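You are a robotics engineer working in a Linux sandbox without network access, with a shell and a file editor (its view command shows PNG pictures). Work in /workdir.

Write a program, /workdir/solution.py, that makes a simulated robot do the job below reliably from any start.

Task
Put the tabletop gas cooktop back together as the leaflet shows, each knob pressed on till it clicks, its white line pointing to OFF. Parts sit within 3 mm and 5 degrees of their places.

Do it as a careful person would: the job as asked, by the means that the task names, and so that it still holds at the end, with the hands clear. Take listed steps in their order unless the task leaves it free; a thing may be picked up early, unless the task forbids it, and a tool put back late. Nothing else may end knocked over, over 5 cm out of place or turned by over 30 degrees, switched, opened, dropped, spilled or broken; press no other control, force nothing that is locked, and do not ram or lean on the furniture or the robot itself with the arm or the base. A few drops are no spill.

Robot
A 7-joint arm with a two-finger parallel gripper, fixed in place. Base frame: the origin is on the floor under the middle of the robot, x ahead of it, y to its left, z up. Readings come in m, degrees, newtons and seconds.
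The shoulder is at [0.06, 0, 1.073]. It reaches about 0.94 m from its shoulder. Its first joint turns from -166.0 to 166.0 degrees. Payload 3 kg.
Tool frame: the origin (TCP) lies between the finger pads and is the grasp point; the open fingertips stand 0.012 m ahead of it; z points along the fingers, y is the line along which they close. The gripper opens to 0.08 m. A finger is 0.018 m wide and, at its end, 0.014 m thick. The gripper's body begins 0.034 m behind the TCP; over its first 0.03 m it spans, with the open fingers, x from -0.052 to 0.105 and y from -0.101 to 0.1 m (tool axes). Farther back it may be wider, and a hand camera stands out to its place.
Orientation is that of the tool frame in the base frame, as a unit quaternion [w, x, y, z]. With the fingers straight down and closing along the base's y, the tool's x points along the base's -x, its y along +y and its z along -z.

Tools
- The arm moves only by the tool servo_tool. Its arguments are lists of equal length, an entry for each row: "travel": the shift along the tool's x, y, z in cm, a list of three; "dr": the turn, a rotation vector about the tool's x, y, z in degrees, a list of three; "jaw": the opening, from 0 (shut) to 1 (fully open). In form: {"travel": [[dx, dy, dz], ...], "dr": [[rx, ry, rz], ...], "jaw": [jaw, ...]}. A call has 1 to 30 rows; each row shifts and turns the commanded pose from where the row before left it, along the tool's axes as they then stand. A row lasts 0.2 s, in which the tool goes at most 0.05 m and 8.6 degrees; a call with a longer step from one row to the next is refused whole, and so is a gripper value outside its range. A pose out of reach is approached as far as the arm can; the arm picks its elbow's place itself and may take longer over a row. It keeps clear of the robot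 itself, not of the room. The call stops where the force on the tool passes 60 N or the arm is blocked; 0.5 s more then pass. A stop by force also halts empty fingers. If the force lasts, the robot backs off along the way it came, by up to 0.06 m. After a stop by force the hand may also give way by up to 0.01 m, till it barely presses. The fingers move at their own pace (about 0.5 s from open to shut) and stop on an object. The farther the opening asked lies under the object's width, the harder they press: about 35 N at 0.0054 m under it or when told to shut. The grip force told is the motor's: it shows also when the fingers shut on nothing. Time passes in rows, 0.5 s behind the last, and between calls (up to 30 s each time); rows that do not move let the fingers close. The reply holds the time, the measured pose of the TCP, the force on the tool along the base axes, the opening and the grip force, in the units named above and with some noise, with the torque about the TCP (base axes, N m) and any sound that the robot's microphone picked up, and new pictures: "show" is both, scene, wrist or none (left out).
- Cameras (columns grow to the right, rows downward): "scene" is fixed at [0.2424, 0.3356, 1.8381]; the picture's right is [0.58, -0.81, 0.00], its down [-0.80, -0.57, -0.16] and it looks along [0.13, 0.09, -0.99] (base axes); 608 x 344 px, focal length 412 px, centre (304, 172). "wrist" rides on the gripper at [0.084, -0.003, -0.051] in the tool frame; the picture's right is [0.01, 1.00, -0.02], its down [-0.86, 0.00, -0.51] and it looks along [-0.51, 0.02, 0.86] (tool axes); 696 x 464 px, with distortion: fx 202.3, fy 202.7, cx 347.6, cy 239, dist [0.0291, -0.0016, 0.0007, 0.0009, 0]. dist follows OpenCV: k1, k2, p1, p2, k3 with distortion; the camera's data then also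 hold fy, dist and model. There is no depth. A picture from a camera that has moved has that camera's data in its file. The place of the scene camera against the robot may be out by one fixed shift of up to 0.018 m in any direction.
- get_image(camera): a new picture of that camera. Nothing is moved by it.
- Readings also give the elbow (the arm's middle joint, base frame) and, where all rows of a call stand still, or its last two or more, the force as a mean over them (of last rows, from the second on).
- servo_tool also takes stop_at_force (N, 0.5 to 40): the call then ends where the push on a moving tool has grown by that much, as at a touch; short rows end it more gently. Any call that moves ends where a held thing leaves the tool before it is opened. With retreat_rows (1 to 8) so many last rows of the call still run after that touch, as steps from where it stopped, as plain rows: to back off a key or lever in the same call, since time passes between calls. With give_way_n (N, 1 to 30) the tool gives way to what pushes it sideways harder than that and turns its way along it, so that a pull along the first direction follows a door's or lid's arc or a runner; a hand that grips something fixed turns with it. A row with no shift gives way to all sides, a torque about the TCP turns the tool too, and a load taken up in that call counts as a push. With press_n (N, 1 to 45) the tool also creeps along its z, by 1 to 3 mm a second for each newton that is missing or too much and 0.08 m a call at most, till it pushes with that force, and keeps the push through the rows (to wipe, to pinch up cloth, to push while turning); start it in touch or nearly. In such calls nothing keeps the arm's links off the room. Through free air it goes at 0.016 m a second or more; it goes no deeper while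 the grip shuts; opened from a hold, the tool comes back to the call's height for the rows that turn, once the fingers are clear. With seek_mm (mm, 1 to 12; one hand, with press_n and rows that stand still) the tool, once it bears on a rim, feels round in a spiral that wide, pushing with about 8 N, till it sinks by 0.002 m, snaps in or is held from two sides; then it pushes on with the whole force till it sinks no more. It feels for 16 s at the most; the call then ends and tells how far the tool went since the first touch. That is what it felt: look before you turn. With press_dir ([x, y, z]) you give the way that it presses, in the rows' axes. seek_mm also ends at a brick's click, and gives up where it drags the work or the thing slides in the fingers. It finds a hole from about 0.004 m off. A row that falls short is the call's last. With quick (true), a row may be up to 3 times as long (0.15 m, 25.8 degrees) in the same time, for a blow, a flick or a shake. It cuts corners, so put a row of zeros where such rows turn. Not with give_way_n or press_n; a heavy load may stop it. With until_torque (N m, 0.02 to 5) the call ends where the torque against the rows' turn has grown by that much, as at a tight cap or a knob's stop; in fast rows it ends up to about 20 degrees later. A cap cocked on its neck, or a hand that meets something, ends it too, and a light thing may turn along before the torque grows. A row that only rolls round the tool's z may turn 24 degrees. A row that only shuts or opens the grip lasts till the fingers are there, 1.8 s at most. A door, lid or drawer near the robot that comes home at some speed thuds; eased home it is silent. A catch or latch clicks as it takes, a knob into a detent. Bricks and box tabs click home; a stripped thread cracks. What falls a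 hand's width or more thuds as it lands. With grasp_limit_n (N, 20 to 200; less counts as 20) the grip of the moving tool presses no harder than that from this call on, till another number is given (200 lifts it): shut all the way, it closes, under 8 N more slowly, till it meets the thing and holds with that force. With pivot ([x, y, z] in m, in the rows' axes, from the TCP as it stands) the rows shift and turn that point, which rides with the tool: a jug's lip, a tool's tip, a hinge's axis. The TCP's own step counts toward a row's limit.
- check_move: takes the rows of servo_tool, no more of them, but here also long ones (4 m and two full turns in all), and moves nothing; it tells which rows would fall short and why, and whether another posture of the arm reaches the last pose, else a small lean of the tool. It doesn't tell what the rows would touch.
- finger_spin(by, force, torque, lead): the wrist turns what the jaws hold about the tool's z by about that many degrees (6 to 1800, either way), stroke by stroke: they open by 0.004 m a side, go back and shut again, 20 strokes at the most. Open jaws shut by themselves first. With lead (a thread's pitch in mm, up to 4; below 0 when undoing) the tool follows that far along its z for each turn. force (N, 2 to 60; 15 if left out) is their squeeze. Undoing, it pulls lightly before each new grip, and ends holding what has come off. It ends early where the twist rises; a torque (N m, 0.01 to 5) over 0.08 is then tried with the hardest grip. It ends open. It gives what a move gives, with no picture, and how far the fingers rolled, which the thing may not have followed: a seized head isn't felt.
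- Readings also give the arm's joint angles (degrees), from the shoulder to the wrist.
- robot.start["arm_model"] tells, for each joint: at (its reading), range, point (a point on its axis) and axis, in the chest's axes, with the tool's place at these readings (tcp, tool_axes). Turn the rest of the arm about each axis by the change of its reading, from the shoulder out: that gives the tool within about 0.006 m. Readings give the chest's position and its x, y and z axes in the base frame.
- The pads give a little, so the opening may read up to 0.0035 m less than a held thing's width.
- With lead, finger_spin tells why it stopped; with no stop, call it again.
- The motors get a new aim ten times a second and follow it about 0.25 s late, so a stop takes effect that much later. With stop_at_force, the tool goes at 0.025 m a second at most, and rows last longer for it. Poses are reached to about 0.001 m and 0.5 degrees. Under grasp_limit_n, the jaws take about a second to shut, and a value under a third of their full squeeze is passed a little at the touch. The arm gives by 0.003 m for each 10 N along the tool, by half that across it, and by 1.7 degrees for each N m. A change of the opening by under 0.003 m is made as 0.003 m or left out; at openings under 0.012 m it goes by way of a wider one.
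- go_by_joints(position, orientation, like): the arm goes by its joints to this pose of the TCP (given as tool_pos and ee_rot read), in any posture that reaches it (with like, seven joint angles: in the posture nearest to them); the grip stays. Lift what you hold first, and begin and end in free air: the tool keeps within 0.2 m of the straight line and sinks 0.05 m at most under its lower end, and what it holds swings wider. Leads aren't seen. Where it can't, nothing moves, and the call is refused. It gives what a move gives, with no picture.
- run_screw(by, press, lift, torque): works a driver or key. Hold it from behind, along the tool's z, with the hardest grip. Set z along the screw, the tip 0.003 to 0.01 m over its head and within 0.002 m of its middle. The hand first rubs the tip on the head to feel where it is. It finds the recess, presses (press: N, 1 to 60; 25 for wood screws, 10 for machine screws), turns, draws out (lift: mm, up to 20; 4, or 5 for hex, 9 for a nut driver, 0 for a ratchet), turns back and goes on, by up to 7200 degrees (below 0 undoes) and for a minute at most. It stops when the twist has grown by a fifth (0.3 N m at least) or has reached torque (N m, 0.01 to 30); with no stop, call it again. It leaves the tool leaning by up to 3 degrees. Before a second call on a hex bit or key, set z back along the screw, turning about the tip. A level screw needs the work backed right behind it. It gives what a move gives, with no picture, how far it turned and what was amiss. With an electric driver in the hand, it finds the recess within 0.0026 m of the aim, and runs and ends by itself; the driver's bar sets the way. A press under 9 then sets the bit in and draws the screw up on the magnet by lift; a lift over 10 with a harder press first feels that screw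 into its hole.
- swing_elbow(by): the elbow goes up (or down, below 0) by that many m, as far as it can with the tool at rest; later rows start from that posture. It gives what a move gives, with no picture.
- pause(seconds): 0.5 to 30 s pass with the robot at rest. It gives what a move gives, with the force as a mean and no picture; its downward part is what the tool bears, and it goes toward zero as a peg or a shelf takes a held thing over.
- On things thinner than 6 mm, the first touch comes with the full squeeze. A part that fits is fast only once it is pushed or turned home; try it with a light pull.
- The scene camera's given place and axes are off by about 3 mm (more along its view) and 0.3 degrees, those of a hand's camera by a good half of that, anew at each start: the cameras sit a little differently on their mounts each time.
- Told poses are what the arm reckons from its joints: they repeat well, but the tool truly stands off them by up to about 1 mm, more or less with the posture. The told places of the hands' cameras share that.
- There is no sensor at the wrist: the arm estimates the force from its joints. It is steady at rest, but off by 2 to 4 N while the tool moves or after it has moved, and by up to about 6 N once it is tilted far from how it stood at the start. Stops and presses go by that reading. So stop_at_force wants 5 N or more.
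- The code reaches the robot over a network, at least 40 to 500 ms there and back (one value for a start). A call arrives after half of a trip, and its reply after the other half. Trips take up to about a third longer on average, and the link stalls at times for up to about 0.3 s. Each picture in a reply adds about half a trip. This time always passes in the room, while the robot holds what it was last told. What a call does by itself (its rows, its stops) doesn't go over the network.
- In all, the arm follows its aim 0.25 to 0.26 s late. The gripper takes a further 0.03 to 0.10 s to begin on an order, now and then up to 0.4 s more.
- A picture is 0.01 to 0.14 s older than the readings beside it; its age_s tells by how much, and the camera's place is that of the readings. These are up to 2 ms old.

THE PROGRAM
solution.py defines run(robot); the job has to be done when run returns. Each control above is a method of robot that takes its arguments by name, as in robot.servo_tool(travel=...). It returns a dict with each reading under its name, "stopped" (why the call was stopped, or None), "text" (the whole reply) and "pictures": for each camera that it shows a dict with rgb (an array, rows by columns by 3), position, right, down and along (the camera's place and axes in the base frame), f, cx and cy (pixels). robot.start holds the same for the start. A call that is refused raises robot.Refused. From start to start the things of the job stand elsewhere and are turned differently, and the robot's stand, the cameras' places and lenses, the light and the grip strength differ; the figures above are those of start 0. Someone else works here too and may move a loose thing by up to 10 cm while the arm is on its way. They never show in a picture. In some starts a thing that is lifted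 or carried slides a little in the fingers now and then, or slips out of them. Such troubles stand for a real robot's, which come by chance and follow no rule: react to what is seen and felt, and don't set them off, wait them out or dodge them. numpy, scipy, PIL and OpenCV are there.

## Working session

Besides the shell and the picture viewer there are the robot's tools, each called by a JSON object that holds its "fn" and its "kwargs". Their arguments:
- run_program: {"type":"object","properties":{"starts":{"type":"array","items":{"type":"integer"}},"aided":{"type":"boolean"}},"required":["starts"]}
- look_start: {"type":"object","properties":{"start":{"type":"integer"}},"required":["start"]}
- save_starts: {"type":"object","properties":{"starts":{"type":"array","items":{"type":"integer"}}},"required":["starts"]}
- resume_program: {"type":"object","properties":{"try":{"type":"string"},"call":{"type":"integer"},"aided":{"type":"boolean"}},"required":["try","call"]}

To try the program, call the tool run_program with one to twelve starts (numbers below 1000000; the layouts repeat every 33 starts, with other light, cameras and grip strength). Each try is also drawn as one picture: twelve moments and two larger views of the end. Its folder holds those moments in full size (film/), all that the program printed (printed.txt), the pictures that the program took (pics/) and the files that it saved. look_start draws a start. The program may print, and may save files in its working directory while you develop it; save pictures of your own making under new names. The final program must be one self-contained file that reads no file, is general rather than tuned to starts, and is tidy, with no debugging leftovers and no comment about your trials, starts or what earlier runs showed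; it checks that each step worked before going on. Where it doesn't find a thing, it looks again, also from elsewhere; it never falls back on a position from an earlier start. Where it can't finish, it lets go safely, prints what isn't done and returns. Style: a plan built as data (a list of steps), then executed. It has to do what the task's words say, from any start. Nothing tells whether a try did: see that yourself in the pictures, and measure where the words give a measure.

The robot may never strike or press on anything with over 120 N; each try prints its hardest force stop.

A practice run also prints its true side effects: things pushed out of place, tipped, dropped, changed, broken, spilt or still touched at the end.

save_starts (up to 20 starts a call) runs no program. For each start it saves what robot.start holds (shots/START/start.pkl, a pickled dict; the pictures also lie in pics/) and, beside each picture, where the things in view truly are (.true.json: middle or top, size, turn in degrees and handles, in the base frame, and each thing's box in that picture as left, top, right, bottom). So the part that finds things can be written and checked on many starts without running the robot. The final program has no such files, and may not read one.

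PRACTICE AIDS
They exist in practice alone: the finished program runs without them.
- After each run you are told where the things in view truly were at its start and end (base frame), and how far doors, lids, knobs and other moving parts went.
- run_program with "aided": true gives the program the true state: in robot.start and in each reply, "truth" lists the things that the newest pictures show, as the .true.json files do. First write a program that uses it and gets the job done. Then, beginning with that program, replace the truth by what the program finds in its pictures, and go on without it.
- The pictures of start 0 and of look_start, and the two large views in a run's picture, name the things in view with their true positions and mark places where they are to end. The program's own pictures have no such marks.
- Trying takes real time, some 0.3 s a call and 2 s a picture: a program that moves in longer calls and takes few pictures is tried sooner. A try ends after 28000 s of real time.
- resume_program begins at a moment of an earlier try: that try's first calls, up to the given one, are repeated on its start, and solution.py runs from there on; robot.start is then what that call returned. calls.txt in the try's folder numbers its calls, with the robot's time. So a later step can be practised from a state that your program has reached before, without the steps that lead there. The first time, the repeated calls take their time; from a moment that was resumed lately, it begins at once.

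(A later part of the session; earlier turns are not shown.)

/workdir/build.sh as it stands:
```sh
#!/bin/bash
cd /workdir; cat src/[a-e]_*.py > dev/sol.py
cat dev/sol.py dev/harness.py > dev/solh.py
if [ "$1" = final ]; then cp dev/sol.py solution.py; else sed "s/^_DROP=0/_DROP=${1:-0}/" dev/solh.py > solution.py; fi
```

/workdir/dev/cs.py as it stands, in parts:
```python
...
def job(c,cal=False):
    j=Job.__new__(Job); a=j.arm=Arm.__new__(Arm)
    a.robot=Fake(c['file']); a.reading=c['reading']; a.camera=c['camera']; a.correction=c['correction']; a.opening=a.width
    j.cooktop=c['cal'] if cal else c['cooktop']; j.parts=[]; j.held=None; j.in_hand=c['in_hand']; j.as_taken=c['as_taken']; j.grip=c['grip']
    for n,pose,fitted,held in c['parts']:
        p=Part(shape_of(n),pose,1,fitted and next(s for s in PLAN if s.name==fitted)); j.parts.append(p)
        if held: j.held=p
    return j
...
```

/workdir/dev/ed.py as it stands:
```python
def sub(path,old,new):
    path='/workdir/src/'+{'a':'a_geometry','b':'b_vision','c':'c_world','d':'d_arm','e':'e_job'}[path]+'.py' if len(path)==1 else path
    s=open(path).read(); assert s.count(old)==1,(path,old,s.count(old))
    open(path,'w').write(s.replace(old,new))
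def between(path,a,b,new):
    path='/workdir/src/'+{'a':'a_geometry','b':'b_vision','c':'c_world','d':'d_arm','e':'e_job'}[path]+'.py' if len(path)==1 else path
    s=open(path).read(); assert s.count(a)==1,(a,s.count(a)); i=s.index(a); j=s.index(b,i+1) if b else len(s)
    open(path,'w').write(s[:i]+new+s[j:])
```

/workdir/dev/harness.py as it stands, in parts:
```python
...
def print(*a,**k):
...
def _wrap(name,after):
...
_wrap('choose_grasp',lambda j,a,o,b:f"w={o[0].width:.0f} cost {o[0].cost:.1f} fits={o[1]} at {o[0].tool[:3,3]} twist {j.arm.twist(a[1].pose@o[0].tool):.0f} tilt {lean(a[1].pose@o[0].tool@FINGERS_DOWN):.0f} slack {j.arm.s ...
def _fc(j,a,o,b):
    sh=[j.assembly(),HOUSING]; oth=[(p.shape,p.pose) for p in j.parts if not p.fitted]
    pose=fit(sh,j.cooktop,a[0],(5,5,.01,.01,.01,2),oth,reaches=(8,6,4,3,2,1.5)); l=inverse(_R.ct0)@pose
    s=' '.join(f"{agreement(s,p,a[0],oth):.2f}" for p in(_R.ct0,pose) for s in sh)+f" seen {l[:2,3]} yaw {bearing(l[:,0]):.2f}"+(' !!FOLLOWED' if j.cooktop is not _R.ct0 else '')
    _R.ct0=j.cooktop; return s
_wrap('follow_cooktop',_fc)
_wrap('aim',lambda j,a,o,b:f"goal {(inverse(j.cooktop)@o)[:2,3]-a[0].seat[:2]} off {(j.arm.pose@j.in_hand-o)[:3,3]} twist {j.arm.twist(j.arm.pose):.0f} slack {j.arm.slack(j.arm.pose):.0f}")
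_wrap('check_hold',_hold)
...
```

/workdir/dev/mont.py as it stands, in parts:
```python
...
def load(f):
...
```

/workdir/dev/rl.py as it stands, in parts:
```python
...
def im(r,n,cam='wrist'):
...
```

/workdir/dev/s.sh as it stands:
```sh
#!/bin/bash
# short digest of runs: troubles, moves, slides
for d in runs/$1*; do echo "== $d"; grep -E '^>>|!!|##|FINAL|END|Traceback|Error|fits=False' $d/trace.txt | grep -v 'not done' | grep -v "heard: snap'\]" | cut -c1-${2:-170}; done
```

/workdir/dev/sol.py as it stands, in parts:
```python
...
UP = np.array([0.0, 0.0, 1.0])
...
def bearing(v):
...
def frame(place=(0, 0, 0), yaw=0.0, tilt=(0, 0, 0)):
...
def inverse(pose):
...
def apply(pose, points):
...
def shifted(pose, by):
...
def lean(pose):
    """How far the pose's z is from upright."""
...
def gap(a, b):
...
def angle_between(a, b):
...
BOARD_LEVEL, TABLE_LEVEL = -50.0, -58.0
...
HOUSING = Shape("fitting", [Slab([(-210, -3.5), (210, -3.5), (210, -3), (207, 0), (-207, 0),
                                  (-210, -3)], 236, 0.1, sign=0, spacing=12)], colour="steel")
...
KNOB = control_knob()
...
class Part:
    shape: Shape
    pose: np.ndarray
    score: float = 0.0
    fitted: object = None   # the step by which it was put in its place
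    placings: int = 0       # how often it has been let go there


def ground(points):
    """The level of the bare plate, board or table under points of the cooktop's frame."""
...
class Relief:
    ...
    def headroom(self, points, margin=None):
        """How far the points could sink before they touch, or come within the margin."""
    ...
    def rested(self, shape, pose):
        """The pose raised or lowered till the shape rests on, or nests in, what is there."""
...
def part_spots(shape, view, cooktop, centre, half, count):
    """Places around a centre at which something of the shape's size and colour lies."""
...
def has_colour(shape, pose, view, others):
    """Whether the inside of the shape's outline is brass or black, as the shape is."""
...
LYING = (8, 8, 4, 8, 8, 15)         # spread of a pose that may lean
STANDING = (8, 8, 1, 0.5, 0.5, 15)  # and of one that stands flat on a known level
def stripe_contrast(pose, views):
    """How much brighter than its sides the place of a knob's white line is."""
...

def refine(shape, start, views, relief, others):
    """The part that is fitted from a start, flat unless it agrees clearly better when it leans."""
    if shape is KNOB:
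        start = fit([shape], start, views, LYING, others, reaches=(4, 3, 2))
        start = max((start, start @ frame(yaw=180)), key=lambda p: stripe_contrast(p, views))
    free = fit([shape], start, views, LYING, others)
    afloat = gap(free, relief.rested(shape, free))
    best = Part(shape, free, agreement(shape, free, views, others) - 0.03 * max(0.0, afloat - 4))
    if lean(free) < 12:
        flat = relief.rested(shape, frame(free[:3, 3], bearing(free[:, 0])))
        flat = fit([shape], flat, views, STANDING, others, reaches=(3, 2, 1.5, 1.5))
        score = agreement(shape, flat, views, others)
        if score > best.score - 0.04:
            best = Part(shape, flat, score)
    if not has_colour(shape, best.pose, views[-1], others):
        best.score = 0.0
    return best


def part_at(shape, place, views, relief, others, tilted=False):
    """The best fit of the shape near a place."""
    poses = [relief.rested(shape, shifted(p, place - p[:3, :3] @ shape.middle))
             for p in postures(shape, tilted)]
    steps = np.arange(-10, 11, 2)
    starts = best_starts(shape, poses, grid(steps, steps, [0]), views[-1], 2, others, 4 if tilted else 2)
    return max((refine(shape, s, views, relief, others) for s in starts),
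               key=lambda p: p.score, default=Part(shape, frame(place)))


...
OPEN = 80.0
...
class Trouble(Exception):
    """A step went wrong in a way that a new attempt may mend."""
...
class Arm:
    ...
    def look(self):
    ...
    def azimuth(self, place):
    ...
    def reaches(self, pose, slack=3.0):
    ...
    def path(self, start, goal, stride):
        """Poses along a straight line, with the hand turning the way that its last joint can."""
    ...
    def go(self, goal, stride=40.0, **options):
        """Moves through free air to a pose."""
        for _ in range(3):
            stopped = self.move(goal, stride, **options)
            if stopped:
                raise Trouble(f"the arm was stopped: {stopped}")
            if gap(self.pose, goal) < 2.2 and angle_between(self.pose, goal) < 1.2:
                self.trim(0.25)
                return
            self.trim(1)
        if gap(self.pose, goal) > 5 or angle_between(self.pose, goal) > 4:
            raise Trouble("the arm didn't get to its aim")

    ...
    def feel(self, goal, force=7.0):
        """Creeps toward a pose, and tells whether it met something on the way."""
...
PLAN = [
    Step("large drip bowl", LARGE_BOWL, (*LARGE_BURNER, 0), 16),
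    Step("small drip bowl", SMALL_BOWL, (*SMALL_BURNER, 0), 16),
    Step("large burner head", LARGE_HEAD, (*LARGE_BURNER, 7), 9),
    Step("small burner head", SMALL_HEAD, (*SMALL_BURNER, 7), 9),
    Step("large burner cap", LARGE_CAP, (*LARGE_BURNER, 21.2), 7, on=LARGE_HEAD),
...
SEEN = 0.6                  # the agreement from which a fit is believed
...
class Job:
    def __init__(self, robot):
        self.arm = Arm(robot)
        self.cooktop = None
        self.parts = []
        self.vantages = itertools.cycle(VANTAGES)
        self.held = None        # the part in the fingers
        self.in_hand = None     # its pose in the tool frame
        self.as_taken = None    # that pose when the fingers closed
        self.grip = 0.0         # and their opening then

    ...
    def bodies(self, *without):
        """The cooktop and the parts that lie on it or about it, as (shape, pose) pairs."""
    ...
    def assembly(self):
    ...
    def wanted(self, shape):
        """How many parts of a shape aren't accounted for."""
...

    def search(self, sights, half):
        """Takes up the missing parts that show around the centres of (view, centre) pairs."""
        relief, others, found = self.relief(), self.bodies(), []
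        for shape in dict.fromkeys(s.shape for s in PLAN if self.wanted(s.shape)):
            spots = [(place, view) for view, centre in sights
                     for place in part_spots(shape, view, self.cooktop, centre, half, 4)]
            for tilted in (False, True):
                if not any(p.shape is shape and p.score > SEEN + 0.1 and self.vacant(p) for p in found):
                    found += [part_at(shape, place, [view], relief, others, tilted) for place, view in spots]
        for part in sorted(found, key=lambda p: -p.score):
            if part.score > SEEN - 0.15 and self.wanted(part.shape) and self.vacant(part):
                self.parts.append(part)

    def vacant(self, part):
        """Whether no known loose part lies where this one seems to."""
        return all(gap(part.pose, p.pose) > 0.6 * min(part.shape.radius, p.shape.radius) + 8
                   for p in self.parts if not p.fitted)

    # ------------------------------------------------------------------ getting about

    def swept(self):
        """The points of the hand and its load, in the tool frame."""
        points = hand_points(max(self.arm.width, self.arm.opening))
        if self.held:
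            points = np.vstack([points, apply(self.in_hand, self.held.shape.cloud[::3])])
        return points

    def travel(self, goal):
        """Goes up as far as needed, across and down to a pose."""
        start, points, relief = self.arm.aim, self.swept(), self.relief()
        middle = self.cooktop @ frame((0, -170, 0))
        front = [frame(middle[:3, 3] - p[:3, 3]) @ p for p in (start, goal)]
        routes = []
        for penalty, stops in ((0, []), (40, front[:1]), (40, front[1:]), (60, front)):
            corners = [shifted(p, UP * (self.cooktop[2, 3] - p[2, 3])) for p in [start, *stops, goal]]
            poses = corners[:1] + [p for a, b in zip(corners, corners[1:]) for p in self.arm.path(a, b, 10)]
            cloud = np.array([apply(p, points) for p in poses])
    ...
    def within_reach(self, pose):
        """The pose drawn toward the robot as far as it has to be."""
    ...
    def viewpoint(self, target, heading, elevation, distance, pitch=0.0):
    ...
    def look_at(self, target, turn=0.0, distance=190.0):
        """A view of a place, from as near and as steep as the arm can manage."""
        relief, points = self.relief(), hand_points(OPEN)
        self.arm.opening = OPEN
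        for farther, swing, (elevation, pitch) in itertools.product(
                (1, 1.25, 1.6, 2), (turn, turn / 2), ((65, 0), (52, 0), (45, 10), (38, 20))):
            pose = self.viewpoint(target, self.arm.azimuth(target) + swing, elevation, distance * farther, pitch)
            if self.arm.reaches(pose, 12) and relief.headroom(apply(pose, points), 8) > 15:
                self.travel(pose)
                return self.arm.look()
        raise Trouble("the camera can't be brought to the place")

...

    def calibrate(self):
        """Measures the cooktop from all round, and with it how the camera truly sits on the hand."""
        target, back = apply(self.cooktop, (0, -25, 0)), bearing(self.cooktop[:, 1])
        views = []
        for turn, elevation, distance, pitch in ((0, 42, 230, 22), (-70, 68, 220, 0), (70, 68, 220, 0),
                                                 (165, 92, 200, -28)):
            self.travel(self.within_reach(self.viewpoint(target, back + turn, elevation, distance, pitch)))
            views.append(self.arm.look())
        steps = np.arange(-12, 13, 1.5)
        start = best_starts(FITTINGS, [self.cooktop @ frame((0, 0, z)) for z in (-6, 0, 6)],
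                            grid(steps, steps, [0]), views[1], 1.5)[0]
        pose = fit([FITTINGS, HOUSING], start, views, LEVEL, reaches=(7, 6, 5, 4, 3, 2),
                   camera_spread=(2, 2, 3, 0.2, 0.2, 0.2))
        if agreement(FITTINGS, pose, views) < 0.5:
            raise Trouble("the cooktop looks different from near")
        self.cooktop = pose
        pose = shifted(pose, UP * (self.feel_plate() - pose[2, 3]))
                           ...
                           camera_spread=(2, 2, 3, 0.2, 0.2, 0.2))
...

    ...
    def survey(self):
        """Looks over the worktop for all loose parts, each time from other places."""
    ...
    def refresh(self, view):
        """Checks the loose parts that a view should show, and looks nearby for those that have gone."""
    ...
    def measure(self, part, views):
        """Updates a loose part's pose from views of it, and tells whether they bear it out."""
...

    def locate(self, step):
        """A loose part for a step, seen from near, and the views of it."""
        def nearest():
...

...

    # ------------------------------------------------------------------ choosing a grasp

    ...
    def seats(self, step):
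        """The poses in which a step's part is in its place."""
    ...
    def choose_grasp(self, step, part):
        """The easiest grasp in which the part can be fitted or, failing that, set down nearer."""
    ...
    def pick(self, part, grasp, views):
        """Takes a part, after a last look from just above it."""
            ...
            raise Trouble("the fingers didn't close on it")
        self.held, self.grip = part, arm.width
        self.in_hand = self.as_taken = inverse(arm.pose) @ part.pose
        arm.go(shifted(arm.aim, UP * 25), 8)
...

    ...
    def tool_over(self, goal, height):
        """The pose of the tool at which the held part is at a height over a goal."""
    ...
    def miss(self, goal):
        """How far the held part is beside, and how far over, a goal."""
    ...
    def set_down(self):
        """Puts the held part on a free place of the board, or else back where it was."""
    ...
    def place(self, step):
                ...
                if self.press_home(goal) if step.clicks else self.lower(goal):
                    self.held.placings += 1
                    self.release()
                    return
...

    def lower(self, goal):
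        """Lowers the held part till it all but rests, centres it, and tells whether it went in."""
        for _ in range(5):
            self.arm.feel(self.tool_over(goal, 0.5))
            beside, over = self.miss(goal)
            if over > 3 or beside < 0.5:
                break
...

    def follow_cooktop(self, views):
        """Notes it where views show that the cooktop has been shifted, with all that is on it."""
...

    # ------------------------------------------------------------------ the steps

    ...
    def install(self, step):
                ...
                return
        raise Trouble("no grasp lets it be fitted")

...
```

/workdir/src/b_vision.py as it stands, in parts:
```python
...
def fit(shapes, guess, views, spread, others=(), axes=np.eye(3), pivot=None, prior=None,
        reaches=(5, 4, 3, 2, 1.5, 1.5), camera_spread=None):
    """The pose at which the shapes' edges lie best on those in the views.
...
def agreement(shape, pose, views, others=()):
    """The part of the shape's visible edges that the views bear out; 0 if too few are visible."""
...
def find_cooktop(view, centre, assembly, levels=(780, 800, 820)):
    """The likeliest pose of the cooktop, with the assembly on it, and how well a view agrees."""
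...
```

```bash
cd /workdir && cp -r src dev/src_v2 && cat > dev/e1.py <<'E'
from ed import *
sub('c','''    placings: int = 0       # how often it has been let go there
''','''    visits: int = 0         # how often the hand has come for it in vain
''')
between('c','def refine(','def part_at(','''def refine(shape, start, views, relief, others):
    """The part that is fitted from a start, flat unless it agrees clearly better when it leans."""
    if shape is KNOB:
        start = fit([shape], start, views, LYING, others, reaches=(4, 3, 2))
        start = max((start, start @ frame(yaw=180)), key=lambda p: stripe_contrast(p, views))
    free = fit([shape], start, views, LYING, others)
    afloat = gap(free, relief.rested(shape, free))
    fits = [Part(shape, free, agreement(shape, free, views, others) - 0.04 - 0.03 * max(0.0, afloat - 4))]
    for pose in (start, free):
        if lean(pose) < 12:
            flat = relief.rested(shape, frame(pose[:3, 3], bearing(pose[:, 0])))
            flat = fit([shape], flat, views, STANDING, others, reaches=(3, 2, 1.5, 1.5))
            fits.append(Part(shape, flat, agreement(shape, flat, views, others)))
    best = max(fits, key=lambda p: p.score)
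    if not has_colour(shape, best.pose, views[-1], others):
        best.score = 0.0
    return best


''')
sub('e','''        self.vantages =''','''        self.doubted = []       # finds that a closer look or the hand didn't bear out
        self.vantages =''')
between('e','    def search(','    def vacant(','''    def search(self, sights, half):
        """Takes up the missing parts that show around the centres of (view, centre) pairs."""
        relief, others, found = self.relief(), self.bodies(), []
        for shape in dict.fromkeys(s.shape for s in PLAN if self.wanted(s.shape)):
            spots = [(place, view) for view, centre in sights
                     for place in part_spots(shape, view, self.cooktop, centre, half, 4)]
            for tilted in (False, True):
                if not any(p.shape is shape and self.credit(p) > SEEN + 0.1 and self.vacant(p) for p in found):
                    found += [part_at(shape, place, [view], relief, others, tilted) for place, view in spots]
        for part in sorted(found, key=lambda p: -self.credit(p)):
            if part.score > SEEN - 0.15 and self.wanted(part.shape) and self.vacant(part):
                self.parts.append(part)

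    def credit(self, part):
        """A find's agreement, less what makes it unlikely."""
        off_board = ground(apply(inverse(self.cooktop), part.pose[:3, 3])) == TABLE_LEVEL
        doubts = sum(p.shape is part.shape and gap(p.pose, part.pose) < 20 for p in self.doubted)
        return part.score - 0.05 * (lean(part.pose) > 5) - 0.15 * off_board - 0.15 * doubts

''')
between('e','        for farther, swing,','        raise Trouble("the camera can','''        for drawn, farther, swing, (elevation, pitch) in itertools.product(
                (False, True), (1, 1.25, 1.6, 2), (turn, turn / 2), ((65, 0), (52, 0), (45, 10), (38, 20))):
            pose = self.viewpoint(target, self.arm.azimuth(target) + swing, elevation, distance * farther, pitch)
            pose = self.within_reach(pose) if drawn else pose
            if self.arm.reaches(pose, 12) and relief.headroom(apply(pose, points), 8) > 15:
                self.travel(pose)
                return self.arm.look()
''')
between('e','    def calibrate(self):','        steps = np.arange(-12, 13, 1.5)','''    def views_all_round(self):
        target, back = apply(self.cooktop, (0, -25, 0)), bearing(self.cooktop[:, 1])
        self.arm.opening, views = OPEN, []
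        for turn, elevation, distance, pitch in ((0, 42, 230, 22), (-70, 68, 220, 0), (70, 68, 220, 0),
                                                 (165, 92, 200, -28)):
            self.travel(self.within_reach(self.viewpoint(target, back + turn, elevation, distance, pitch)))
            views.append(self.arm.look())
        return views

    def calibrate(self):
        """Measures the cooktop from all round, and with it how the camera truly sits on the hand."""
        views = self.views_all_round()
''')
between('e','    def locate(self, step):','    # ------------------------------------------------------------------ choosing','''    def doubt(self, part):
        self.parts.remove(part)
        self.doubted.append(part)

    def locate(self, step):
        """A loose part for a step, seen from near, and the views of it."""
        def nearest():
            return min((p for p in self.parts if p.shape is step.shape and not p.fitted),
                       key=lambda p: (p.visits > 1, gap(p.pose, self.cooktop @ frame(step.seat))), default=None)

        if nearest() and nearest().visits > 2:
            self.doubt(nearest())
        if not nearest():
            self.survey()
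        for _ in range(3):
            part = nearest()
            if not part:
                break
            part.visits += 1
            views = [self.look_at(part.pose[:3, 3], distance=150 + part.shape.radius)]
            if self.measure(part, views):
                self.refresh(views[0])
                if lean(part.pose) > 3:
                    views.append(self.look_at(part.pose[:3, 3], 60, 150 + part.shape.radius))
                    if not self.measure(part, views):
                        continue
                return part, views
            self.doubt(part)
            self.search([(views[0], part.pose[:3, 3])], (130, 130))
        raise Trouble("it isn't where it was seen")

''')
sub('e','''        self.held, self.grip = part, arm.width
''','''        self.held, self.grip, part.visits = part, arm.width, 0
''')
sub('e','''                    self.held.placings += 1
''','')
sub('e','''        for _ in range(5):
            self.arm.feel(self.tool_over(goal, 0.5))
            beside, over = self.miss(goal)
            if over > 3 or beside < 0.5:''','''        for _ in range(3):
            self.arm.feel(self.tool_over(goal, 0.5))
            beside, over = self.miss(goal)
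            if over > 3 or beside < 0.6:''')
between('e','    def follow_cooktop(','    # ------------------------------------------------------------------ the steps','''    # ------------------------------------------------------------------ checking

    def seen_cooktop(self, views):
        """The pose of the cooktop in views; the known one where they don't show it well."""
        shapes = [self.assembly(), HOUSING]
        others = [(p.shape, p.pose) for p in self.parts if not p.fitted]

        def score(pose):
            return np.mean([agreement(shape, pose, views, others) for shape in shapes])

        def fitted(start):
            return fit(shapes, start, views, (5, 5, 0.01, 0.01, 0.01, 2), others, reaches=(8, 6, 4, 3, 2, 1.5))

        pose = fitted(self.cooktop)
        if score(pose) < 0.4:
            found = find_cooktop(views[-1], self.cooktop[:3, 3], shapes[0], self.cooktop[2:3, 3])[1]
            pose = fitted(shifted(found, UP * (self.cooktop - found)[2, 3]))
        return pose if score(pose) > max(score(self.cooktop) + 0.05, 0.4) else self.cooktop

    def shift_cooktop(self, pose):
        for part in self.parts:
            if part.fitted:
                part.pose = pose @ inverse(self.cooktop) @ part.pose
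        self.cooktop = pose

    def follow_cooktop(self, view, allowed):
        """Measures the cooktop anew where a view shows it shifted by more than is allowed."""
        pose = self.seen_cooktop([view])
        if max(gap(pose, self.cooktop), 2.5 * angle_between(pose, self.cooktop)) > allowed:
            self.shift_cooktop(pose)
            self.shift_cooktop(self.seen_cooktop(self.views_all_round()))

    def sits(self, step, part, views):
        """Whether views show a part flat in its seat and turned right; if so, its pose is noted."""
        shape, others = part.shape, self.bodies(part)
        seat = min(self.seats(step), key=lambda s: angle_between(s, part.pose))
        flat = fit([shape], seat, views, (2, 2, 0.01, 0.01, 0.01, 3), others, reaches=(4, 3, 2, 1.5))
        free = fit([shape], flat, views, LYING, others)
        score, free_score = (agreement(shape, pose, views, others) for pose in (flat, free))
        if lean(free) < 3 and gap(free, flat) < 2.5:
            score = max(score, free_score)
        turned_round = shape is KNOB and stripe_contrast(flat, views) < stripe_contrast(flat @ frame(yaw=180), views)
        if (score < max(SEEN - 0.1, free_score - 0.12) or gap(flat, seat) > 4.5
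                or angle_between(flat, seat) > 4 or turned_round):
            return False
        part.pose, part.score = flat, score
        return True

    def confirm(self, step, part):
        """Looks whether a part sits in its place, from other sides if in doubt."""
        views, part.fitted = [], None
        for turn, allowed in ((0, 3), (60, 1.5), (-60, 3)):
            views.append(self.look_at(apply(self.cooktop, step.seat), turn, 140 + part.shape.radius))
            self.follow_cooktop(views[-1], allowed)
            if self.sits(step, part, views):
                part.fitted = step
                return
        if not step.clicks:
            raise Trouble("it doesn't sit in its place")
        part.fitted = step      # pulling it off again could lift the cooktop
        print(f"{step.name}: it has clicked, but isn't seen to sit right")

''')
between('e','''        for _ in range(3):
            if self.held:
                self.set_down()''','''        raise Trouble("no grasp''','''        if self.held:
            self.set_down()
            self.follow_cooktop(self.look_at(apply(self.cooktop, step.seat)), 1)
        for _ in range(3):
            part, views = self.locate(step)
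            grasp, fits = self.choose_grasp(step, part)
            self.pick(part, grasp, views)
            if fits:
                self.place(step)
                self.confirm(step, part)
                return
            self.set_down()
''')
between('/workdir/dev/harness.py','def _fc(','_wrap(\'aim\'','''def _fc(j,a,o,b):
    l=inverse(j.cooktop)@o
    return f"{len(a[0])} views {l[:2,3]} yaw {bearing(l[:,0]):.2f}"+(' !!FOLLOWED' if len(a[0])>1 else '')
_wrap('seen_cooktop',_fc)
''')
sub('/workdir/dev/cs.py','j.parts=[];','j.parts=[]; j.doubted=[];')
E
cd dev && python e1.py && cd .. && ./build.sh 0.5 && python dev/t1.py
```

```text
0.5174296130980067 0.7378202644631037 [-1.96 -0.54 -0.24] 0.7472613669329342 [-1.98 -0.57 -0.3 ] 0.04995803339044621
0.6174480628120116 0.738795772860411 [-0.55 -1.51  2.72] 0.6947115641688459 [-0.49 -1.56  2.55] 8.300455179073506
0.5991839063760253 0.8269323884235735 [-1.04  0.    0.52] 0.8149648207614548 [-1.08  0.14  0.33] 0.19787132804442487
0.47003788315392186 0.7613410736189619 [-0.62  0.83  0.19] 0.7385511704656093 [-0.65  0.86  0.16] 0.05260765664054547
```

{"fn": "run_program", "kwargs": {"starts": [33,35,36,38], "aided": true}}

```text
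start 33: the program ran to its end; ended at 397 s after 260 calls; force stops 0; side effects: none; picture: runs/019_start33/film.png
truly, at the start (base frame, m): large drip bowl middle [0.166, 0.649, 0.757], turned -48.0 degrees; large burner head middle [0.224, 0.5, 0.758], turned 140.0 degrees; large burner cap middle [0.391, 0.346, 0.755], turned -57.0 degrees; large pan support middle [0.29, 0.776, 0.774], turned -48.0 degrees; small drip bowl middle [0.576, 0.209, 0.757], turned 142.0 degrees; small burner head middle [0.466, 0.272, 0.758], turned -95.0 degrees; small burner cap middle [0.295, 0.436, 0.755], turned -74.0 degrees; small pan support middle [0.736, 0.323, 0.774], turned 61.0 degrees; cooktop knob middle [0.08, 0.716, 0.761], turned -54.0 degrees; cooktop knob middle [0.69, 0.147, 0.761], turned -48.0 degrees; cooktop board middle [0.445, 0.478, 0.744], turned -48.0 degrees; tabletop gas cooktop middle [0.479, 0.509, 0.781], turned -48.0 degrees
truly, at the end (base frame, m): large drip bowl middle [0.427, 0.604, 0.807], turned -66.0 degrees; large burner head middle [0.428, 0.605, 0.815], turned -151.0 degrees; large burner cap middle [0.425, 0.561, 0.827], turned 14.0 degrees; large pan support middle [0.29, 0.776, 0.774], turned -48.0 degrees; small drip bowl middle [0.575, 0.442, 0.807], turned 170.0 degrees; small burner head middle [0.575, 0.441, 0.815], turned -98.0 degrees; small burner cap middle [0.295, 0.436, 0.755], turned -74.0 degrees; small pan support middle [0.736, 0.323, 0.774], turned 61.0 degrees; cooktop knob middle [0.079, 0.716, 0.761], turned -54.0 degrees; cooktop knob middle [0.69, 0.147, 0.761], turned -48.0 degrees; tabletop gas cooktop middle [0.479, 0.509, 0.781], turned -48.0 degrees; cooktop board middle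 [0.445, 0.478, 0.744], turned -48.0 degrees; cooktop leaflet middle [0.646, 0.725, 0.872], turned -52.0 degrees
FINAL BAD 1.0/0 1.5/0 1.2/0 0.7/0 42.9/1/t24 280.6/-71 220.7/-50/y-0 198.9/-50/y19 383.0/-52/y-6 364.6/-52/y-0 clicks 0
END cpu 94 calls 260 t 397 fmax 7

start 35: the program ran to its end; ended at 567 s after 394 calls; force stops 0; side effects: none; picture: runs/019_start35/film.png
truly, at the start (base frame, m): large drip bowl middle [0.104, 0.612, 0.755], turned -31.0 degrees; large burner head middle [0.431, 0.384, 0.756], turned 21.0 degrees; large burner cap middle [0.165, 0.488, 0.753], turned -133.0 degrees; large pan support middle [0.186, 0.769, 0.772], turned -31.0 degrees; small drip bowl middle [0.634, 0.272, 0.755], turned 128.0 degrees; small burner head middle [0.35, 0.42, 0.756], turned 54.0 degrees; small burner cap middle [0.519, 0.336, 0.753], turned -89.0 degrees; small pan support middle [0.774, 0.449, 0.772], turned -7.0 degrees; cooktop knob middle [0.005, 0.693, 0.759], turned 174.0 degrees; cooktop knob middle [0.769, 0.277, 0.759], turned -73.0 degrees; tabletop gas cooktop middle [0.446, 0.57, 0.779], turned -31.0 degrees; cooktop board middle [0.422, 0.53, 0.742], turned -31.0 degrees
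truly, at the end (base frame, m): large drip bowl middle [0.368, 0.646, 0.805], turned -45.0 degrees; large burner head middle [0.368, 0.646, 0.813], turned -173.0 degrees; large burner cap middle [0.369, 0.646, 0.83], turned 126.0 degrees; large pan support middle [0.369, 0.646, 0.822], turned -31.0 degrees; small drip bowl middle [0.559, 0.533, 0.805], turned 158.0 degrees; small burner head middle [0.558, 0.534, 0.813], turned 38.0 degrees; small burner cap middle [0.557, 0.534, 0.824], turned -119.0 degrees; small pan support middle [0.558, 0.534, 0.822], turned -30.0 degrees; cooktop knob middle [0.36, 0.514, 0.811], turned -30.0 degrees; cooktop knob middle [0.437, 0.468, 0.811], turned -30.0 degrees; tabletop gas cooktop middle [0.446, 0.57, 0.779], turned -31.0 degrees; cooktop board middle [0.422, 0.53, 0.742], turned -31.0 degrees; cooktop leaflet middle [0.637, 0.795, 0.87], turned -31.0 degrees
FINAL BAD 0.2/-0 2.0/-0 0.2/0 0.6/0 1.1/5/t180 0.7/-1 1.1/0/y-1 0.6/0/y0 0.3/-0/y0 0.4/-0/y0 clicks 2
END cpu 37 calls 394 t 566 fmax 28

start 36: the program ran to its end; ended at 439 s after 337 calls; force stops 0; side effects: none; picture: runs/019_start36/film.png
truly, at the start (base frame, m): large drip bowl middle [0.089, 0.601, 0.751], turned -40.0 degrees; large burner head middle [0.348, 0.341, 0.752], turned -52.0 degrees; large burner cap middle [0.168, 0.465, 0.75], turned -36.0 degrees; large pan support middle [0.195, 0.743, 0.768], turned -40.0 degrees; small drip bowl middle [0.616, 0.217, 0.751], turned -142.0 degrees; small burner head middle [0.264, 0.403, 0.752], turned 36.0 degrees; small burner cap middle [0.406, 0.267, 0.75], turned 58.0 degrees; small pan support middle [0.71, 0.311, 0.768], turned 166.0 degrees; cooktop knob middle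 [-0.014, 0.697, 0.754], turned -130.0 degrees; cooktop knob middle [0.705, 0.157, 0.755], turned -132.0 degrees; tabletop gas cooktop middle [0.42, 0.505, 0.775], turned -40.0 degrees; cooktop board middle [0.39, 0.47, 0.738], turned -40.0 degrees
truly, at the end (base frame, m): large drip bowl middle [0.356, 0.592, 0.801], turned -66.0 degrees; large burner head middle [0.355, 0.593, 0.809], turned 43.0 degrees; large burner cap middle [0.355, 0.593, 0.821], turned 37.0 degrees; large pan support middle [0.356, 0.593, 0.818], turned -40.0 degrees; small drip bowl middle [0.525, 0.451, 0.801], turned -121.0 degrees; small burner head middle [0.525, 0.451, 0.809], turned 26.0 degrees; small burner cap middle [0.525, 0.451, 0.821], turned 63.0 degrees; small pan support middle [0.525, 0.451, 0.818], turned 140.0 degrees; cooktop knob middle [0.326, 0.463, 0.808], turned -40.0 degrees; cooktop knob middle [0.395, 0.406, 0.808], turned -40.0 degrees; tabletop gas cooktop middle [0.42, 0.505, 0.775], turned -40.0 degrees; cooktop board middle [0.39, 0.47, 0.738], turned -40.0 degrees; cooktop leaflet middle [0.521, 0.774, 0.867], turned -32.0 degrees
FINAL OK 1.3/-1 1.2/-1 0.9/-1 1.2/-1 0.9/-0 1.2/-0 1.6/-1/y-0 1.2/-1/y-0 0.6/-0/y-0 0.6/-0/y-0 clicks 2
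END cpu 50 calls 337 t 439 fmax 33

start 38: the program ran to its end; ended at 452 s after 332 calls; force stops 0; side effects: none; picture: runs/019_start38/film.png
truly, at the start (base frame, m): large drip bowl middle [0.329, 0.585, 0.754], turned -59.0 degrees; large burner head middle [0.506, 0.227, 0.755], turned -58.0 degrees; large burner cap middle [0.361, 0.427, 0.753], turned 162.0 degrees; large pan support middle [0.475, 0.685, 0.771], turned -59.0 degrees; small drip bowl middle [0.667, 0.018, 0.754], turned 124.0 degrees; small burner head middle [0.431, 0.377, 0.755], turned -4.0 degrees; small burner cap middle [0.543, 0.157, 0.753], turned 99.0 degrees; small pan support middle [0.861, 0.121, 0.771], turned 38.0 degrees; cooktop knob middle [0.263, 0.689, 0.758], turned -99.0 degrees; cooktop knob middle [0.791, 0.024, 0.758], turned -1.0 degrees
truly, at the end (base frame, m): large drip bowl middle [0.578, 0.49, 0.804], turned -91.0 degrees; large burner head middle [0.578, 0.49, 0.812], turned 38.0 degrees; large burner cap middle [0.578, 0.49, 0.824], turned 163.0 degrees; large pan support middle [0.578, 0.491, 0.821], turned -59.0 degrees; small drip bowl middle [0.692, 0.302, 0.804], turned 141.0 degrees; small burner head middle [0.691, 0.302, 0.812], turned -3.0 degrees; small burner cap middle [0.691, 0.302, 0.824], turned 100.0 degrees; small pan support middle [0.692, 0.302, 0.821], turned 31.0 degrees; cooktop knob middle [0.508, 0.377, 0.81], turned -59.0 degrees; cooktop knob middle [0.554, 0.3, 0.81], turned -59.0 degrees; tabletop gas cooktop middle [0.61, 0.386, 0.778], turned -59.0 degrees; cooktop board middle [0.57, 0.363, 0.741], turned -59.0 degrees
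FINAL OK 0.4/-1 1.3/-1 0.4/-1 1.1/-1 0.4/-1 1.1/-1 1.3/-1/y0 1.3/-1/y0 0.7/-2/y0 0.4/-2/y0 clicks 2
END cpu 34 calls 332 t 451 fmax 35
```

```bash
cd /workdir && dev/s.sh 019 150 | grep -v "injected drop" | uniq | head -90
```

```text
== runs/019_start33
      [35] !!DROP large drip bowl 5/10 [('[-206.  -49.    9.]', 0)]
      [96] !!DROP large burner head 8/10 [('[-115.  -12.   18.]', 2)]
      [159] !!DROP large burner cap 10/12 [('[-75.  -1.  29.]', 24)]
>> [163] large burner cap: it isn't where it was seen
>> [175] large burner cap: it isn't where it was seen
>> [181] large burner cap: it isn't where it was seen
>> [191] large burner cap: it isn't where it was seen
>> [203] large burner cap: it isn't where it was seen
>> [214] large burner cap: it isn't where it was seen
>> [228] large burner cap: it isn't where it was seen
>> [230] large burner cap: it isn't where it was seen
>> [242] large burner cap: it isn't where it was seen
>> [244] large burner cap: it isn't where it was seen
>> [257] large burner cap: it isn't where it was seen
FINAL BAD 1.0/0 1.5/0 1.2/0 0.7/0 42.9/1/t24 280.6/-71 220.7/-50/y-0 198.9/-50/y19 383.0/-52/y-6 364.6/-52/y-0 clicks 0
END cpu 94 calls 260 t 397 fmax 7
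== runs/019_start35
      [80] !!DROP large burner head 4/12 [('[ 18. -96.  12.]', 8)]
      [144] !!DROP large burner cap 3/9 [('[-165. -154.  -43.]', 180)]
>> [177] large burner cap: it doesn't go into its seat
      [251] !!DROP large pan support 5/8 [('[-293.   34.  -24.]', 0)]
      [290] !!DROP small pan support 8/9 [('[129.  32.  38.]', 12)]
      [330] !!DROP cooktop knob 18/28 [('[-187.  -97.   13.]', 0), ('[428. -85. -37.]', 0)]
FINAL BAD 0.2/-0 2.0/-0 0.2/0 0.6/0 1.1/5/t180 0.7/-1 1.1/0/y-1 0.6/0/y0 0.3/-0/y0 0.4/-0/y0 clicks 2
END cpu 37 calls 394 t 566 fmax 28
== runs/019_start36
      [123] !!DROP large burner cap 1/8 [('[-158. -150.  -43.]', 0)]
      [130] !!MOVED large burner cap [0.199, 0.487, 0.75] 0 -> [0.243, 0.428, 0.75] 0
>> [132] large burner cap: it has been moved
      [217] !!DROP small pan support 6/8 [('[279.  29.  -2.]', 24)]
>> [220] small pan support: it isn't where it was seen
      [297] ## servo_tool {} ['heard: thud'] [0.9, 0.9, -0.8] 0.0261
      [298] !!DROP cooktop knob 3/14 [('[-45. -88.  15.]', 0), ('[355. -81. -38.]', 0)]
FINAL OK 1.3/-1 1.2/-1 0.9/-1 1.2/-1 0.9/-0 1.2/-0 1.6/-1/y-0 1.2/-1/y-0 0.6/-0/y-0 0.6/-0/y-0 clicks 2
END cpu 50 calls 337 t 439 fmax 33
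== runs/019_start38
      [35] !!DROP large drip bowl 6/10 [('[-180.  -30.    8.]', 0)]
      [118] ## servo_tool {} ['heard: thud'] [-1.2, 0.2, -0.3] 0.057
      [119] !!DROP small burner head 0/10 [('[ -84. -155.  -41.]', 0)]
      [250] !!DROP cooktop knob 9/14 [('[-186. -107.   12.]', 0), ('[404. -27. -38.]', 0)]
      [266] !!DROP cooktop knob 2/5 [('[-128.  -99.   12.]', 0), ('[404. -27. -38.]', 0)]
FINAL OK 0.4/-1 1.3/-1 0.4/-1 1.1/-1 0.4/-1 1.1/-1 1.3/-1/y0 1.3/-1/y0 0.7/-2/y0 0.4/-2/y0 clicks 2
END cpu 34 calls 332 t 451 fmax 35
```

```bash
cd /workdir && ls runs | tr '\n' ' '; echo; grep -l . runs/*/trace.txt | wc -l; grep -h -B1 -A2 -E "^>>.*stopped" runs/0{0,1}[0-8]*/trace.txt runs/009*/trace.txt runs/00*/printed.txt 2>/dev/null | cut -c1-210 | head -40
```

```text
002_start1 003_start3 004_start3 005_start9 006_start3 007_start0 007_start1 007_start2 007_start8 008_start0 008_start1 008_start2 008_start8 009_start0 009_start1 009_start8 010_start1 010_start10 010_start11 010_start3 010_start4 010_start5 010_start6 010_start7 010_start9 012_start1 012_start10 012_start11 012_start4 013_start10 014_start10 015_start10 016_start10 017_start10 018_start1 018_start10 018_start39 018_start4 019_start33 019_start35 019_start36 019_start38 
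24
      [53] ## servo_tool {} ['stopped in row 4: the held thing left the tool; the commanded pose is now the measured one'] [0.4, -1.2, -0.6] 0.0
>> [53] small drip bowl: the arm was stopped: stopped in row 4: the held thing left the tool; the commanded pose is now the measured one
  [58 t=100 cpu=0.1] measure small drip bowl True 0.88 at [336.4 -92.7 -51.3] yaw 40 lean 0.1 ERR [ 0.3 -0.9 -0.2] tilt 0.1/0
  [58 t=100 cpu=0.3] choose_grasp w=3 cost 0.0 fits=True at [ 13.6 -50.7  17.5] twist -1 tilt 0 slack 203
--
      [131] ## servo_tool {} ['stopped in row 3: the held thing left the tool; the commanded pose is now the measured one'] [-1.8, -0.7, 0.7] 0.0
>> [131] large burner cap: the arm was stopped: stopped in row 3: the held thing left the tool; the commanded pose is now the measured one
  [135 t=203 cpu=0.0] measure large burner cap True 1.00 at [-161.2 -187.6  -50.1] yaw 40 lean 0.0 ERR [ 0.2 -0.5  0.1] tilt 0.0/0
  [135 t=203 cpu=0.2] choose_grasp w=58 cost 0.0 fits=True at [ 0.   0.  18.5] twist -16 tilt 0 slack 319
--
      [118] ## servo_tool {} ['stopped in row 3: the held thing left the tool; the commanded pose is now the measured one'] [-1.1, 0.8, 0.6] 0.0
>> [118] large burner cap: the arm was stopped: stopped in row 3: the held thing left the tool; the commanded pose is now the measured one
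  [122 t=226 cpu=0.0] measure large burner cap True 1.00 at [-163.8 -189.6  -50.2] yaw 59 lean 0.1 ERR [1.7 1.  0.1] tilt 0.1/0
  [122 t=226 cpu=0.2] choose_grasp w=58 cost 0.0 fits=True at [ 0.   0.  18.5] twist -10 tilt 0 slack 273
--
      [191] ## servo_tool {} ['stopped in row 4: the held thing left the tool; the commanded pose is now the measured one'] [-1.1, 0.1, 0.6] 0.0
>> [191] small pan support: the arm was stopped: stopped in row 4: the held thing left the tool; the commanded pose is now the measured one
  [195 t=346 cpu=0.1] measure small pan support True 0.97 at [355.1  78.6 -49.9] yaw 99 lean 0.0 ERR [ 0.8 -0.2  1.3] tilt 0.0/0 dyaw -0.2
  [195 t=346 cpu=0.1] choose_grasp w=7 cost 0.0 fits=True at [-20.4  20.4  52. ] twist -14 tilt 0 slack 26
```

```bash
cd /workdir && cat > dev/t2.py <<'E'
from cs import *
a=[im('019_start33',n) for n in (163,173)]+[im('019_start35',n) for n in (149,156)]
cv2.imwrite('/tmp/a.png',np.vstack([np.hstack(a[:2]),np.hstack(a[2:])])[:,:,::-1])
E
python dev/t2.py; grep -n "large burner cap" runs/019_start35/trace.txt | cut -c1-170; grep  "large burner cap" runs/019_start33/trace.txt | cut -c1-170 | head -20
```

```text
5:      large burner cap 1.00 at [-200.  -207.7  -49.8] yaw 30 lean 0.2 
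67:  [133 t=206 cpu=0.1] measure large burner cap True 0.99 at [-200.1 -208.8  -49.6] yaw 30 lean 0.1 ERR [-0.1  0.2  1. ] tilt 0.1/0
69:  [136 t=210 cpu=0.1] measure large burner cap True 0.98 at [-200.3 -208.7  -49.9] yaw 30 lean 0.1 ERR [-0.2  0.3  0.6] tilt 0.1/0
71:      [144] !!DROP large burner cap 3/9 [('[-165. -154.  -43.]', 180)]
72:>> [144] large burner cap: the arm was stopped: injected drop
73:  [148 t=226 cpu=0.2] measure large burner cap False 0.98 at [-147.7  -76.1    0.1] yaw 39 lean 0.3 ERR [54.3 58.  50.6] tilt 0.3/180
74:  [150 t=228 cpu=0.1] measure large burner cap True 1.00 at [-165.3 -154.   -53.3] yaw 30 lean 0.3 ERR [-0.3 -0.2 -2.7] tilt 0.3/180
76:  [153 t=232 cpu=0.1] measure large burner cap True 0.86 at [-165.3 -153.8  -53.8] yaw 30 lean 0.2 ERR [-0.3 -0.1 -3.3] tilt 0.2/180
91:>> [177] large burner cap: it doesn't go into its seat
95:  [193 t=285 cpu=0.1] measure large burner cap True 0.99 at [ -79.7 -178.8  -53.4] yaw 30 lean 0.3 ERR [-1.1  0.1 -2.9] tilt 0.3/180
97:  [196 t=289 cpu=0.1] measure large burner cap True 0.98 at [ -79.5 -178.5  -54.2] yaw 30 lean 0.5 ERR [-0.8  0.2 -3.6] tilt 0.5/180
105:  [213 t=312 cpu=0.0] sits large burner cap False 0.98 off [-0.3  0.2  2.6] ERR [-0.2  0.2 -2.7] tilt 0.1/180
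107:  [215 t=315 cpu=0.0] sits large burner cap True 0.89 off [-1.1  1.1  0. ] ERR [-0.5  1.4 -5.3] tilt 0.0/180
      large burner cap 1.00 at [  61.5 -171.7  -49.2] yaw 48 lean 0.0 ERR [-0.9 -1.   0.9] tilt 0.0/0
  [148 t=193 cpu=0.1] measure large burner cap True 0.95 at [  61.5 -171.5  -49.4] yaw 48 lean 0.2 ERR [-0.8 -0.8  0.7] tilt 0.2/0
  [151 t=196 cpu=0.1] measure large burner cap True 0.93 at [  61.2 -171.6  -49.2] yaw 48 lean 0.1 ERR [-0.9 -0.6  0.9] tilt 0.1/0
      [159] !!DROP large burner cap 10/12 [('[-75.  -1.  29.]', 24)]
>> [159] large burner cap: the arm was stopped: injected drop
  [163 t=214 cpu=0.2] measure large burner cap False 0.93 at [-104.4   30.3   25.6] yaw 135 lean 0.2 ERR [ 3.6 42.6  3.7] tilt 0.2/24
>> [163] large burner cap: it isn't where it was seen
      large burner cap 0.77 at [144.7  43.5  17.2] yaw 51 lean 39.4 ERR [ 181.  -138.1   -6.4] tilt 39.4/24
  [171 t=232 cpu=0.2] measure large burner cap False 0.77 at [144.7  43.5  17.2] yaw 51 lean 39.4 ERR [ 181.  -138.1   -6.4] tilt 39.4/24
  [173 t=234 cpu=0.2] measure large burner cap False 0.48 at [127.8   6.3  34.4] yaw 52 lean 23.0 ERR [ 144.5 -145.1   11.9] tilt 23.0/24
  [175 t=236 cpu=0.2] measure large burner cap False 0.61 at [94.8 47.6 18. ] yaw 63 lean 35.3 ERR [150.3 -89.2  -5.3] tilt 35.3/24
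>> [175] large burner cap: it isn't where it was seen
  [177 t=237 cpu=0.2] measure large burner cap False 0.46 at [110.9  45.8  28.1] yaw 45 lean 29.2 ERR [ 162.2 -104.1    5.2] tilt 29.2/24
  [179 t=240 cpu=0.2] measure large burner cap False 0.50 at [-40.7  37.3  26.3] yaw 51 lean 29.0 ERR [48.  -0.6  3.5] tilt 29.0/24
  [181 t=242 cpu=0.2] measure large burner cap False 0.52 at [-83.3  56.8  19.1] yaw 47 lean 43.1 ERR [42.7 44.5 -4.8] tilt 43.1/24
>> [181] large burner cap: it isn't where it was seen
      large burner cap 0.79 at [-139.5   44.9   26.2] yaw 50 lean 20.1 ERR [-9.4 81.   3.8] tilt 20.1/24
  [189 t=260 cpu=0.2] measure large burner cap False 0.79 at [-139.5   44.9   26.2] yaw 50 lean 20.1 ERR [-9.4 81.   3.8] tilt 20.1/24
  [191 t=262 cpu=0.2] measure large burner cap False 0.51 at [-83.4  46.1  30. ] yaw 46 lean 36.1 ERR [33.9 37.2  6.7] tilt 36.0/24
>> [191] large burner cap: it isn't where it was seen
```

View /tmp/a.png

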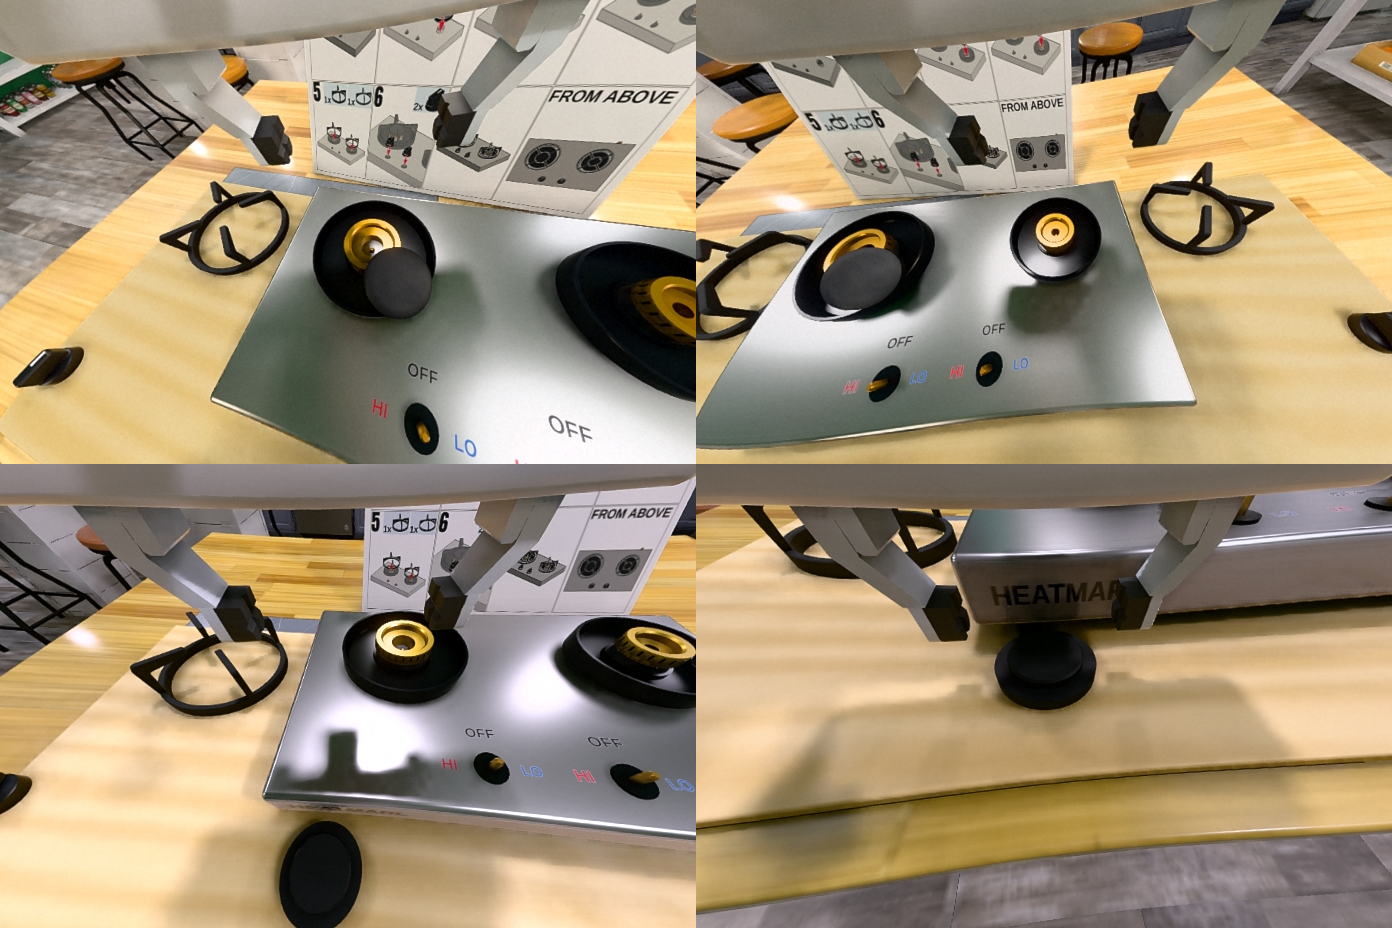

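```bash
cd /workdir && python - <<'E'
import glob,json,os
rows=[]
for d in glob.glob('shots/*'):
    k=int(os.path.basename(d)); T={}
    for f in glob.glob(d+'/**/*.true.json',recursive=True):
        j=json.load(open(f)); j=j if isinstance(j,list) else j.get('things',j)
        for t in j: T[t['name'],tuple(t.get('centre',[]))]=t
    c=[(t['centre'],t['yaw']) for t in T.values() if t['name']=='large burner cap']
    rows.append((k%33,k,len(T),c,[(t['name'],t['tilt']) for t in T.values() if t.get('tilt',0)>2 and 'leaflet' not in t['name']]))
for r in sorted(rows): print(*r)
E
```

```text
0 0 10 [([0.391, 0.346, 0.755], -57.0)] []
0 33 12 [([0.391, 0.346, 0.755], -57.0)] []
0 66 12 [([0.391, 0.346, 0.755], -57.0)] []
1 1 10 [([0.605, 0.126, 0.758], -26.0)] []
1 34 10 [([0.605, 0.126, 0.758], -26.0)] []
1 67 12 [([0.605, 0.126, 0.758], -26.0)] []
2 2 10 [([0.165, 0.488, 0.753], -133.0)] []
2 35 12 [([0.165, 0.488, 0.753], -133.0)] []
2 68 10 [([0.165, 0.488, 0.753], -133.0)] []
3 3 12 [([0.168, 0.465, 0.75], -36.0)] [('cooktop knob', 26)]
3 36 12 [([0.168, 0.465, 0.75], -36.0)] [('cooktop knob', 26)]
3 69 12 [([0.168, 0.465, 0.75], -36.0)] [('cooktop knob', 21)]
4 4 10 [([0.526, 0.134, 0.764], -153.0)] [('cooktop knob', 16)]
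4 37 10 [([0.526, 0.134, 0.764], -153.0)] [('cooktop knob', 14)]
4 70 12 [([0.526, 0.134, 0.764], -153.0)] [('cooktop knob', 15)]
5 5 10 [([0.361, 0.427, 0.753], 162.0)] []
5 38 10 [([0.361, 0.427, 0.753], 162.0)] []
5 71 12 [([0.361, 0.427, 0.753], 162.0)] []
6 6 10 [([0.359, 0.466, 0.752], -88.0)] [('cooktop knob', 22)]
6 39 12 [([0.359, 0.466, 0.752], -88.0)] [('cooktop knob', 22)]
6 72 10 [([0.36, 0.466, 0.752], -88.0)] [('cooktop knob', 22)]
7 7 12 [([0.477, 0.139, 0.758], 57.0)] []
7 40 12 [([0.477, 0.139, 0.758], 57.0)] []
7 73 12 [([0.477, 0.139, 0.758], 57.0)] []
8 8 12 [([0.283, 0.568, 0.765], -65.0)] []
8 41 12 [([0.283, 0.568, 0.765], -65.0)] []
9 9 10 [([0.321, 0.303, 0.757], 123.0)] []
9 42 10 [([0.321, 0.303, 0.757], 123.0)] []
10 10 10 [([0.415, 0.516, 0.762], 3.0)] []
10 43 12 [([0.415, 0.516, 0.762], 3.0)] []
11 11 12 [([0.453, 0.327, 0.761], -27.0)] []
11 44 12 [([0.453, 0.327, 0.761], -27.0)] []
```

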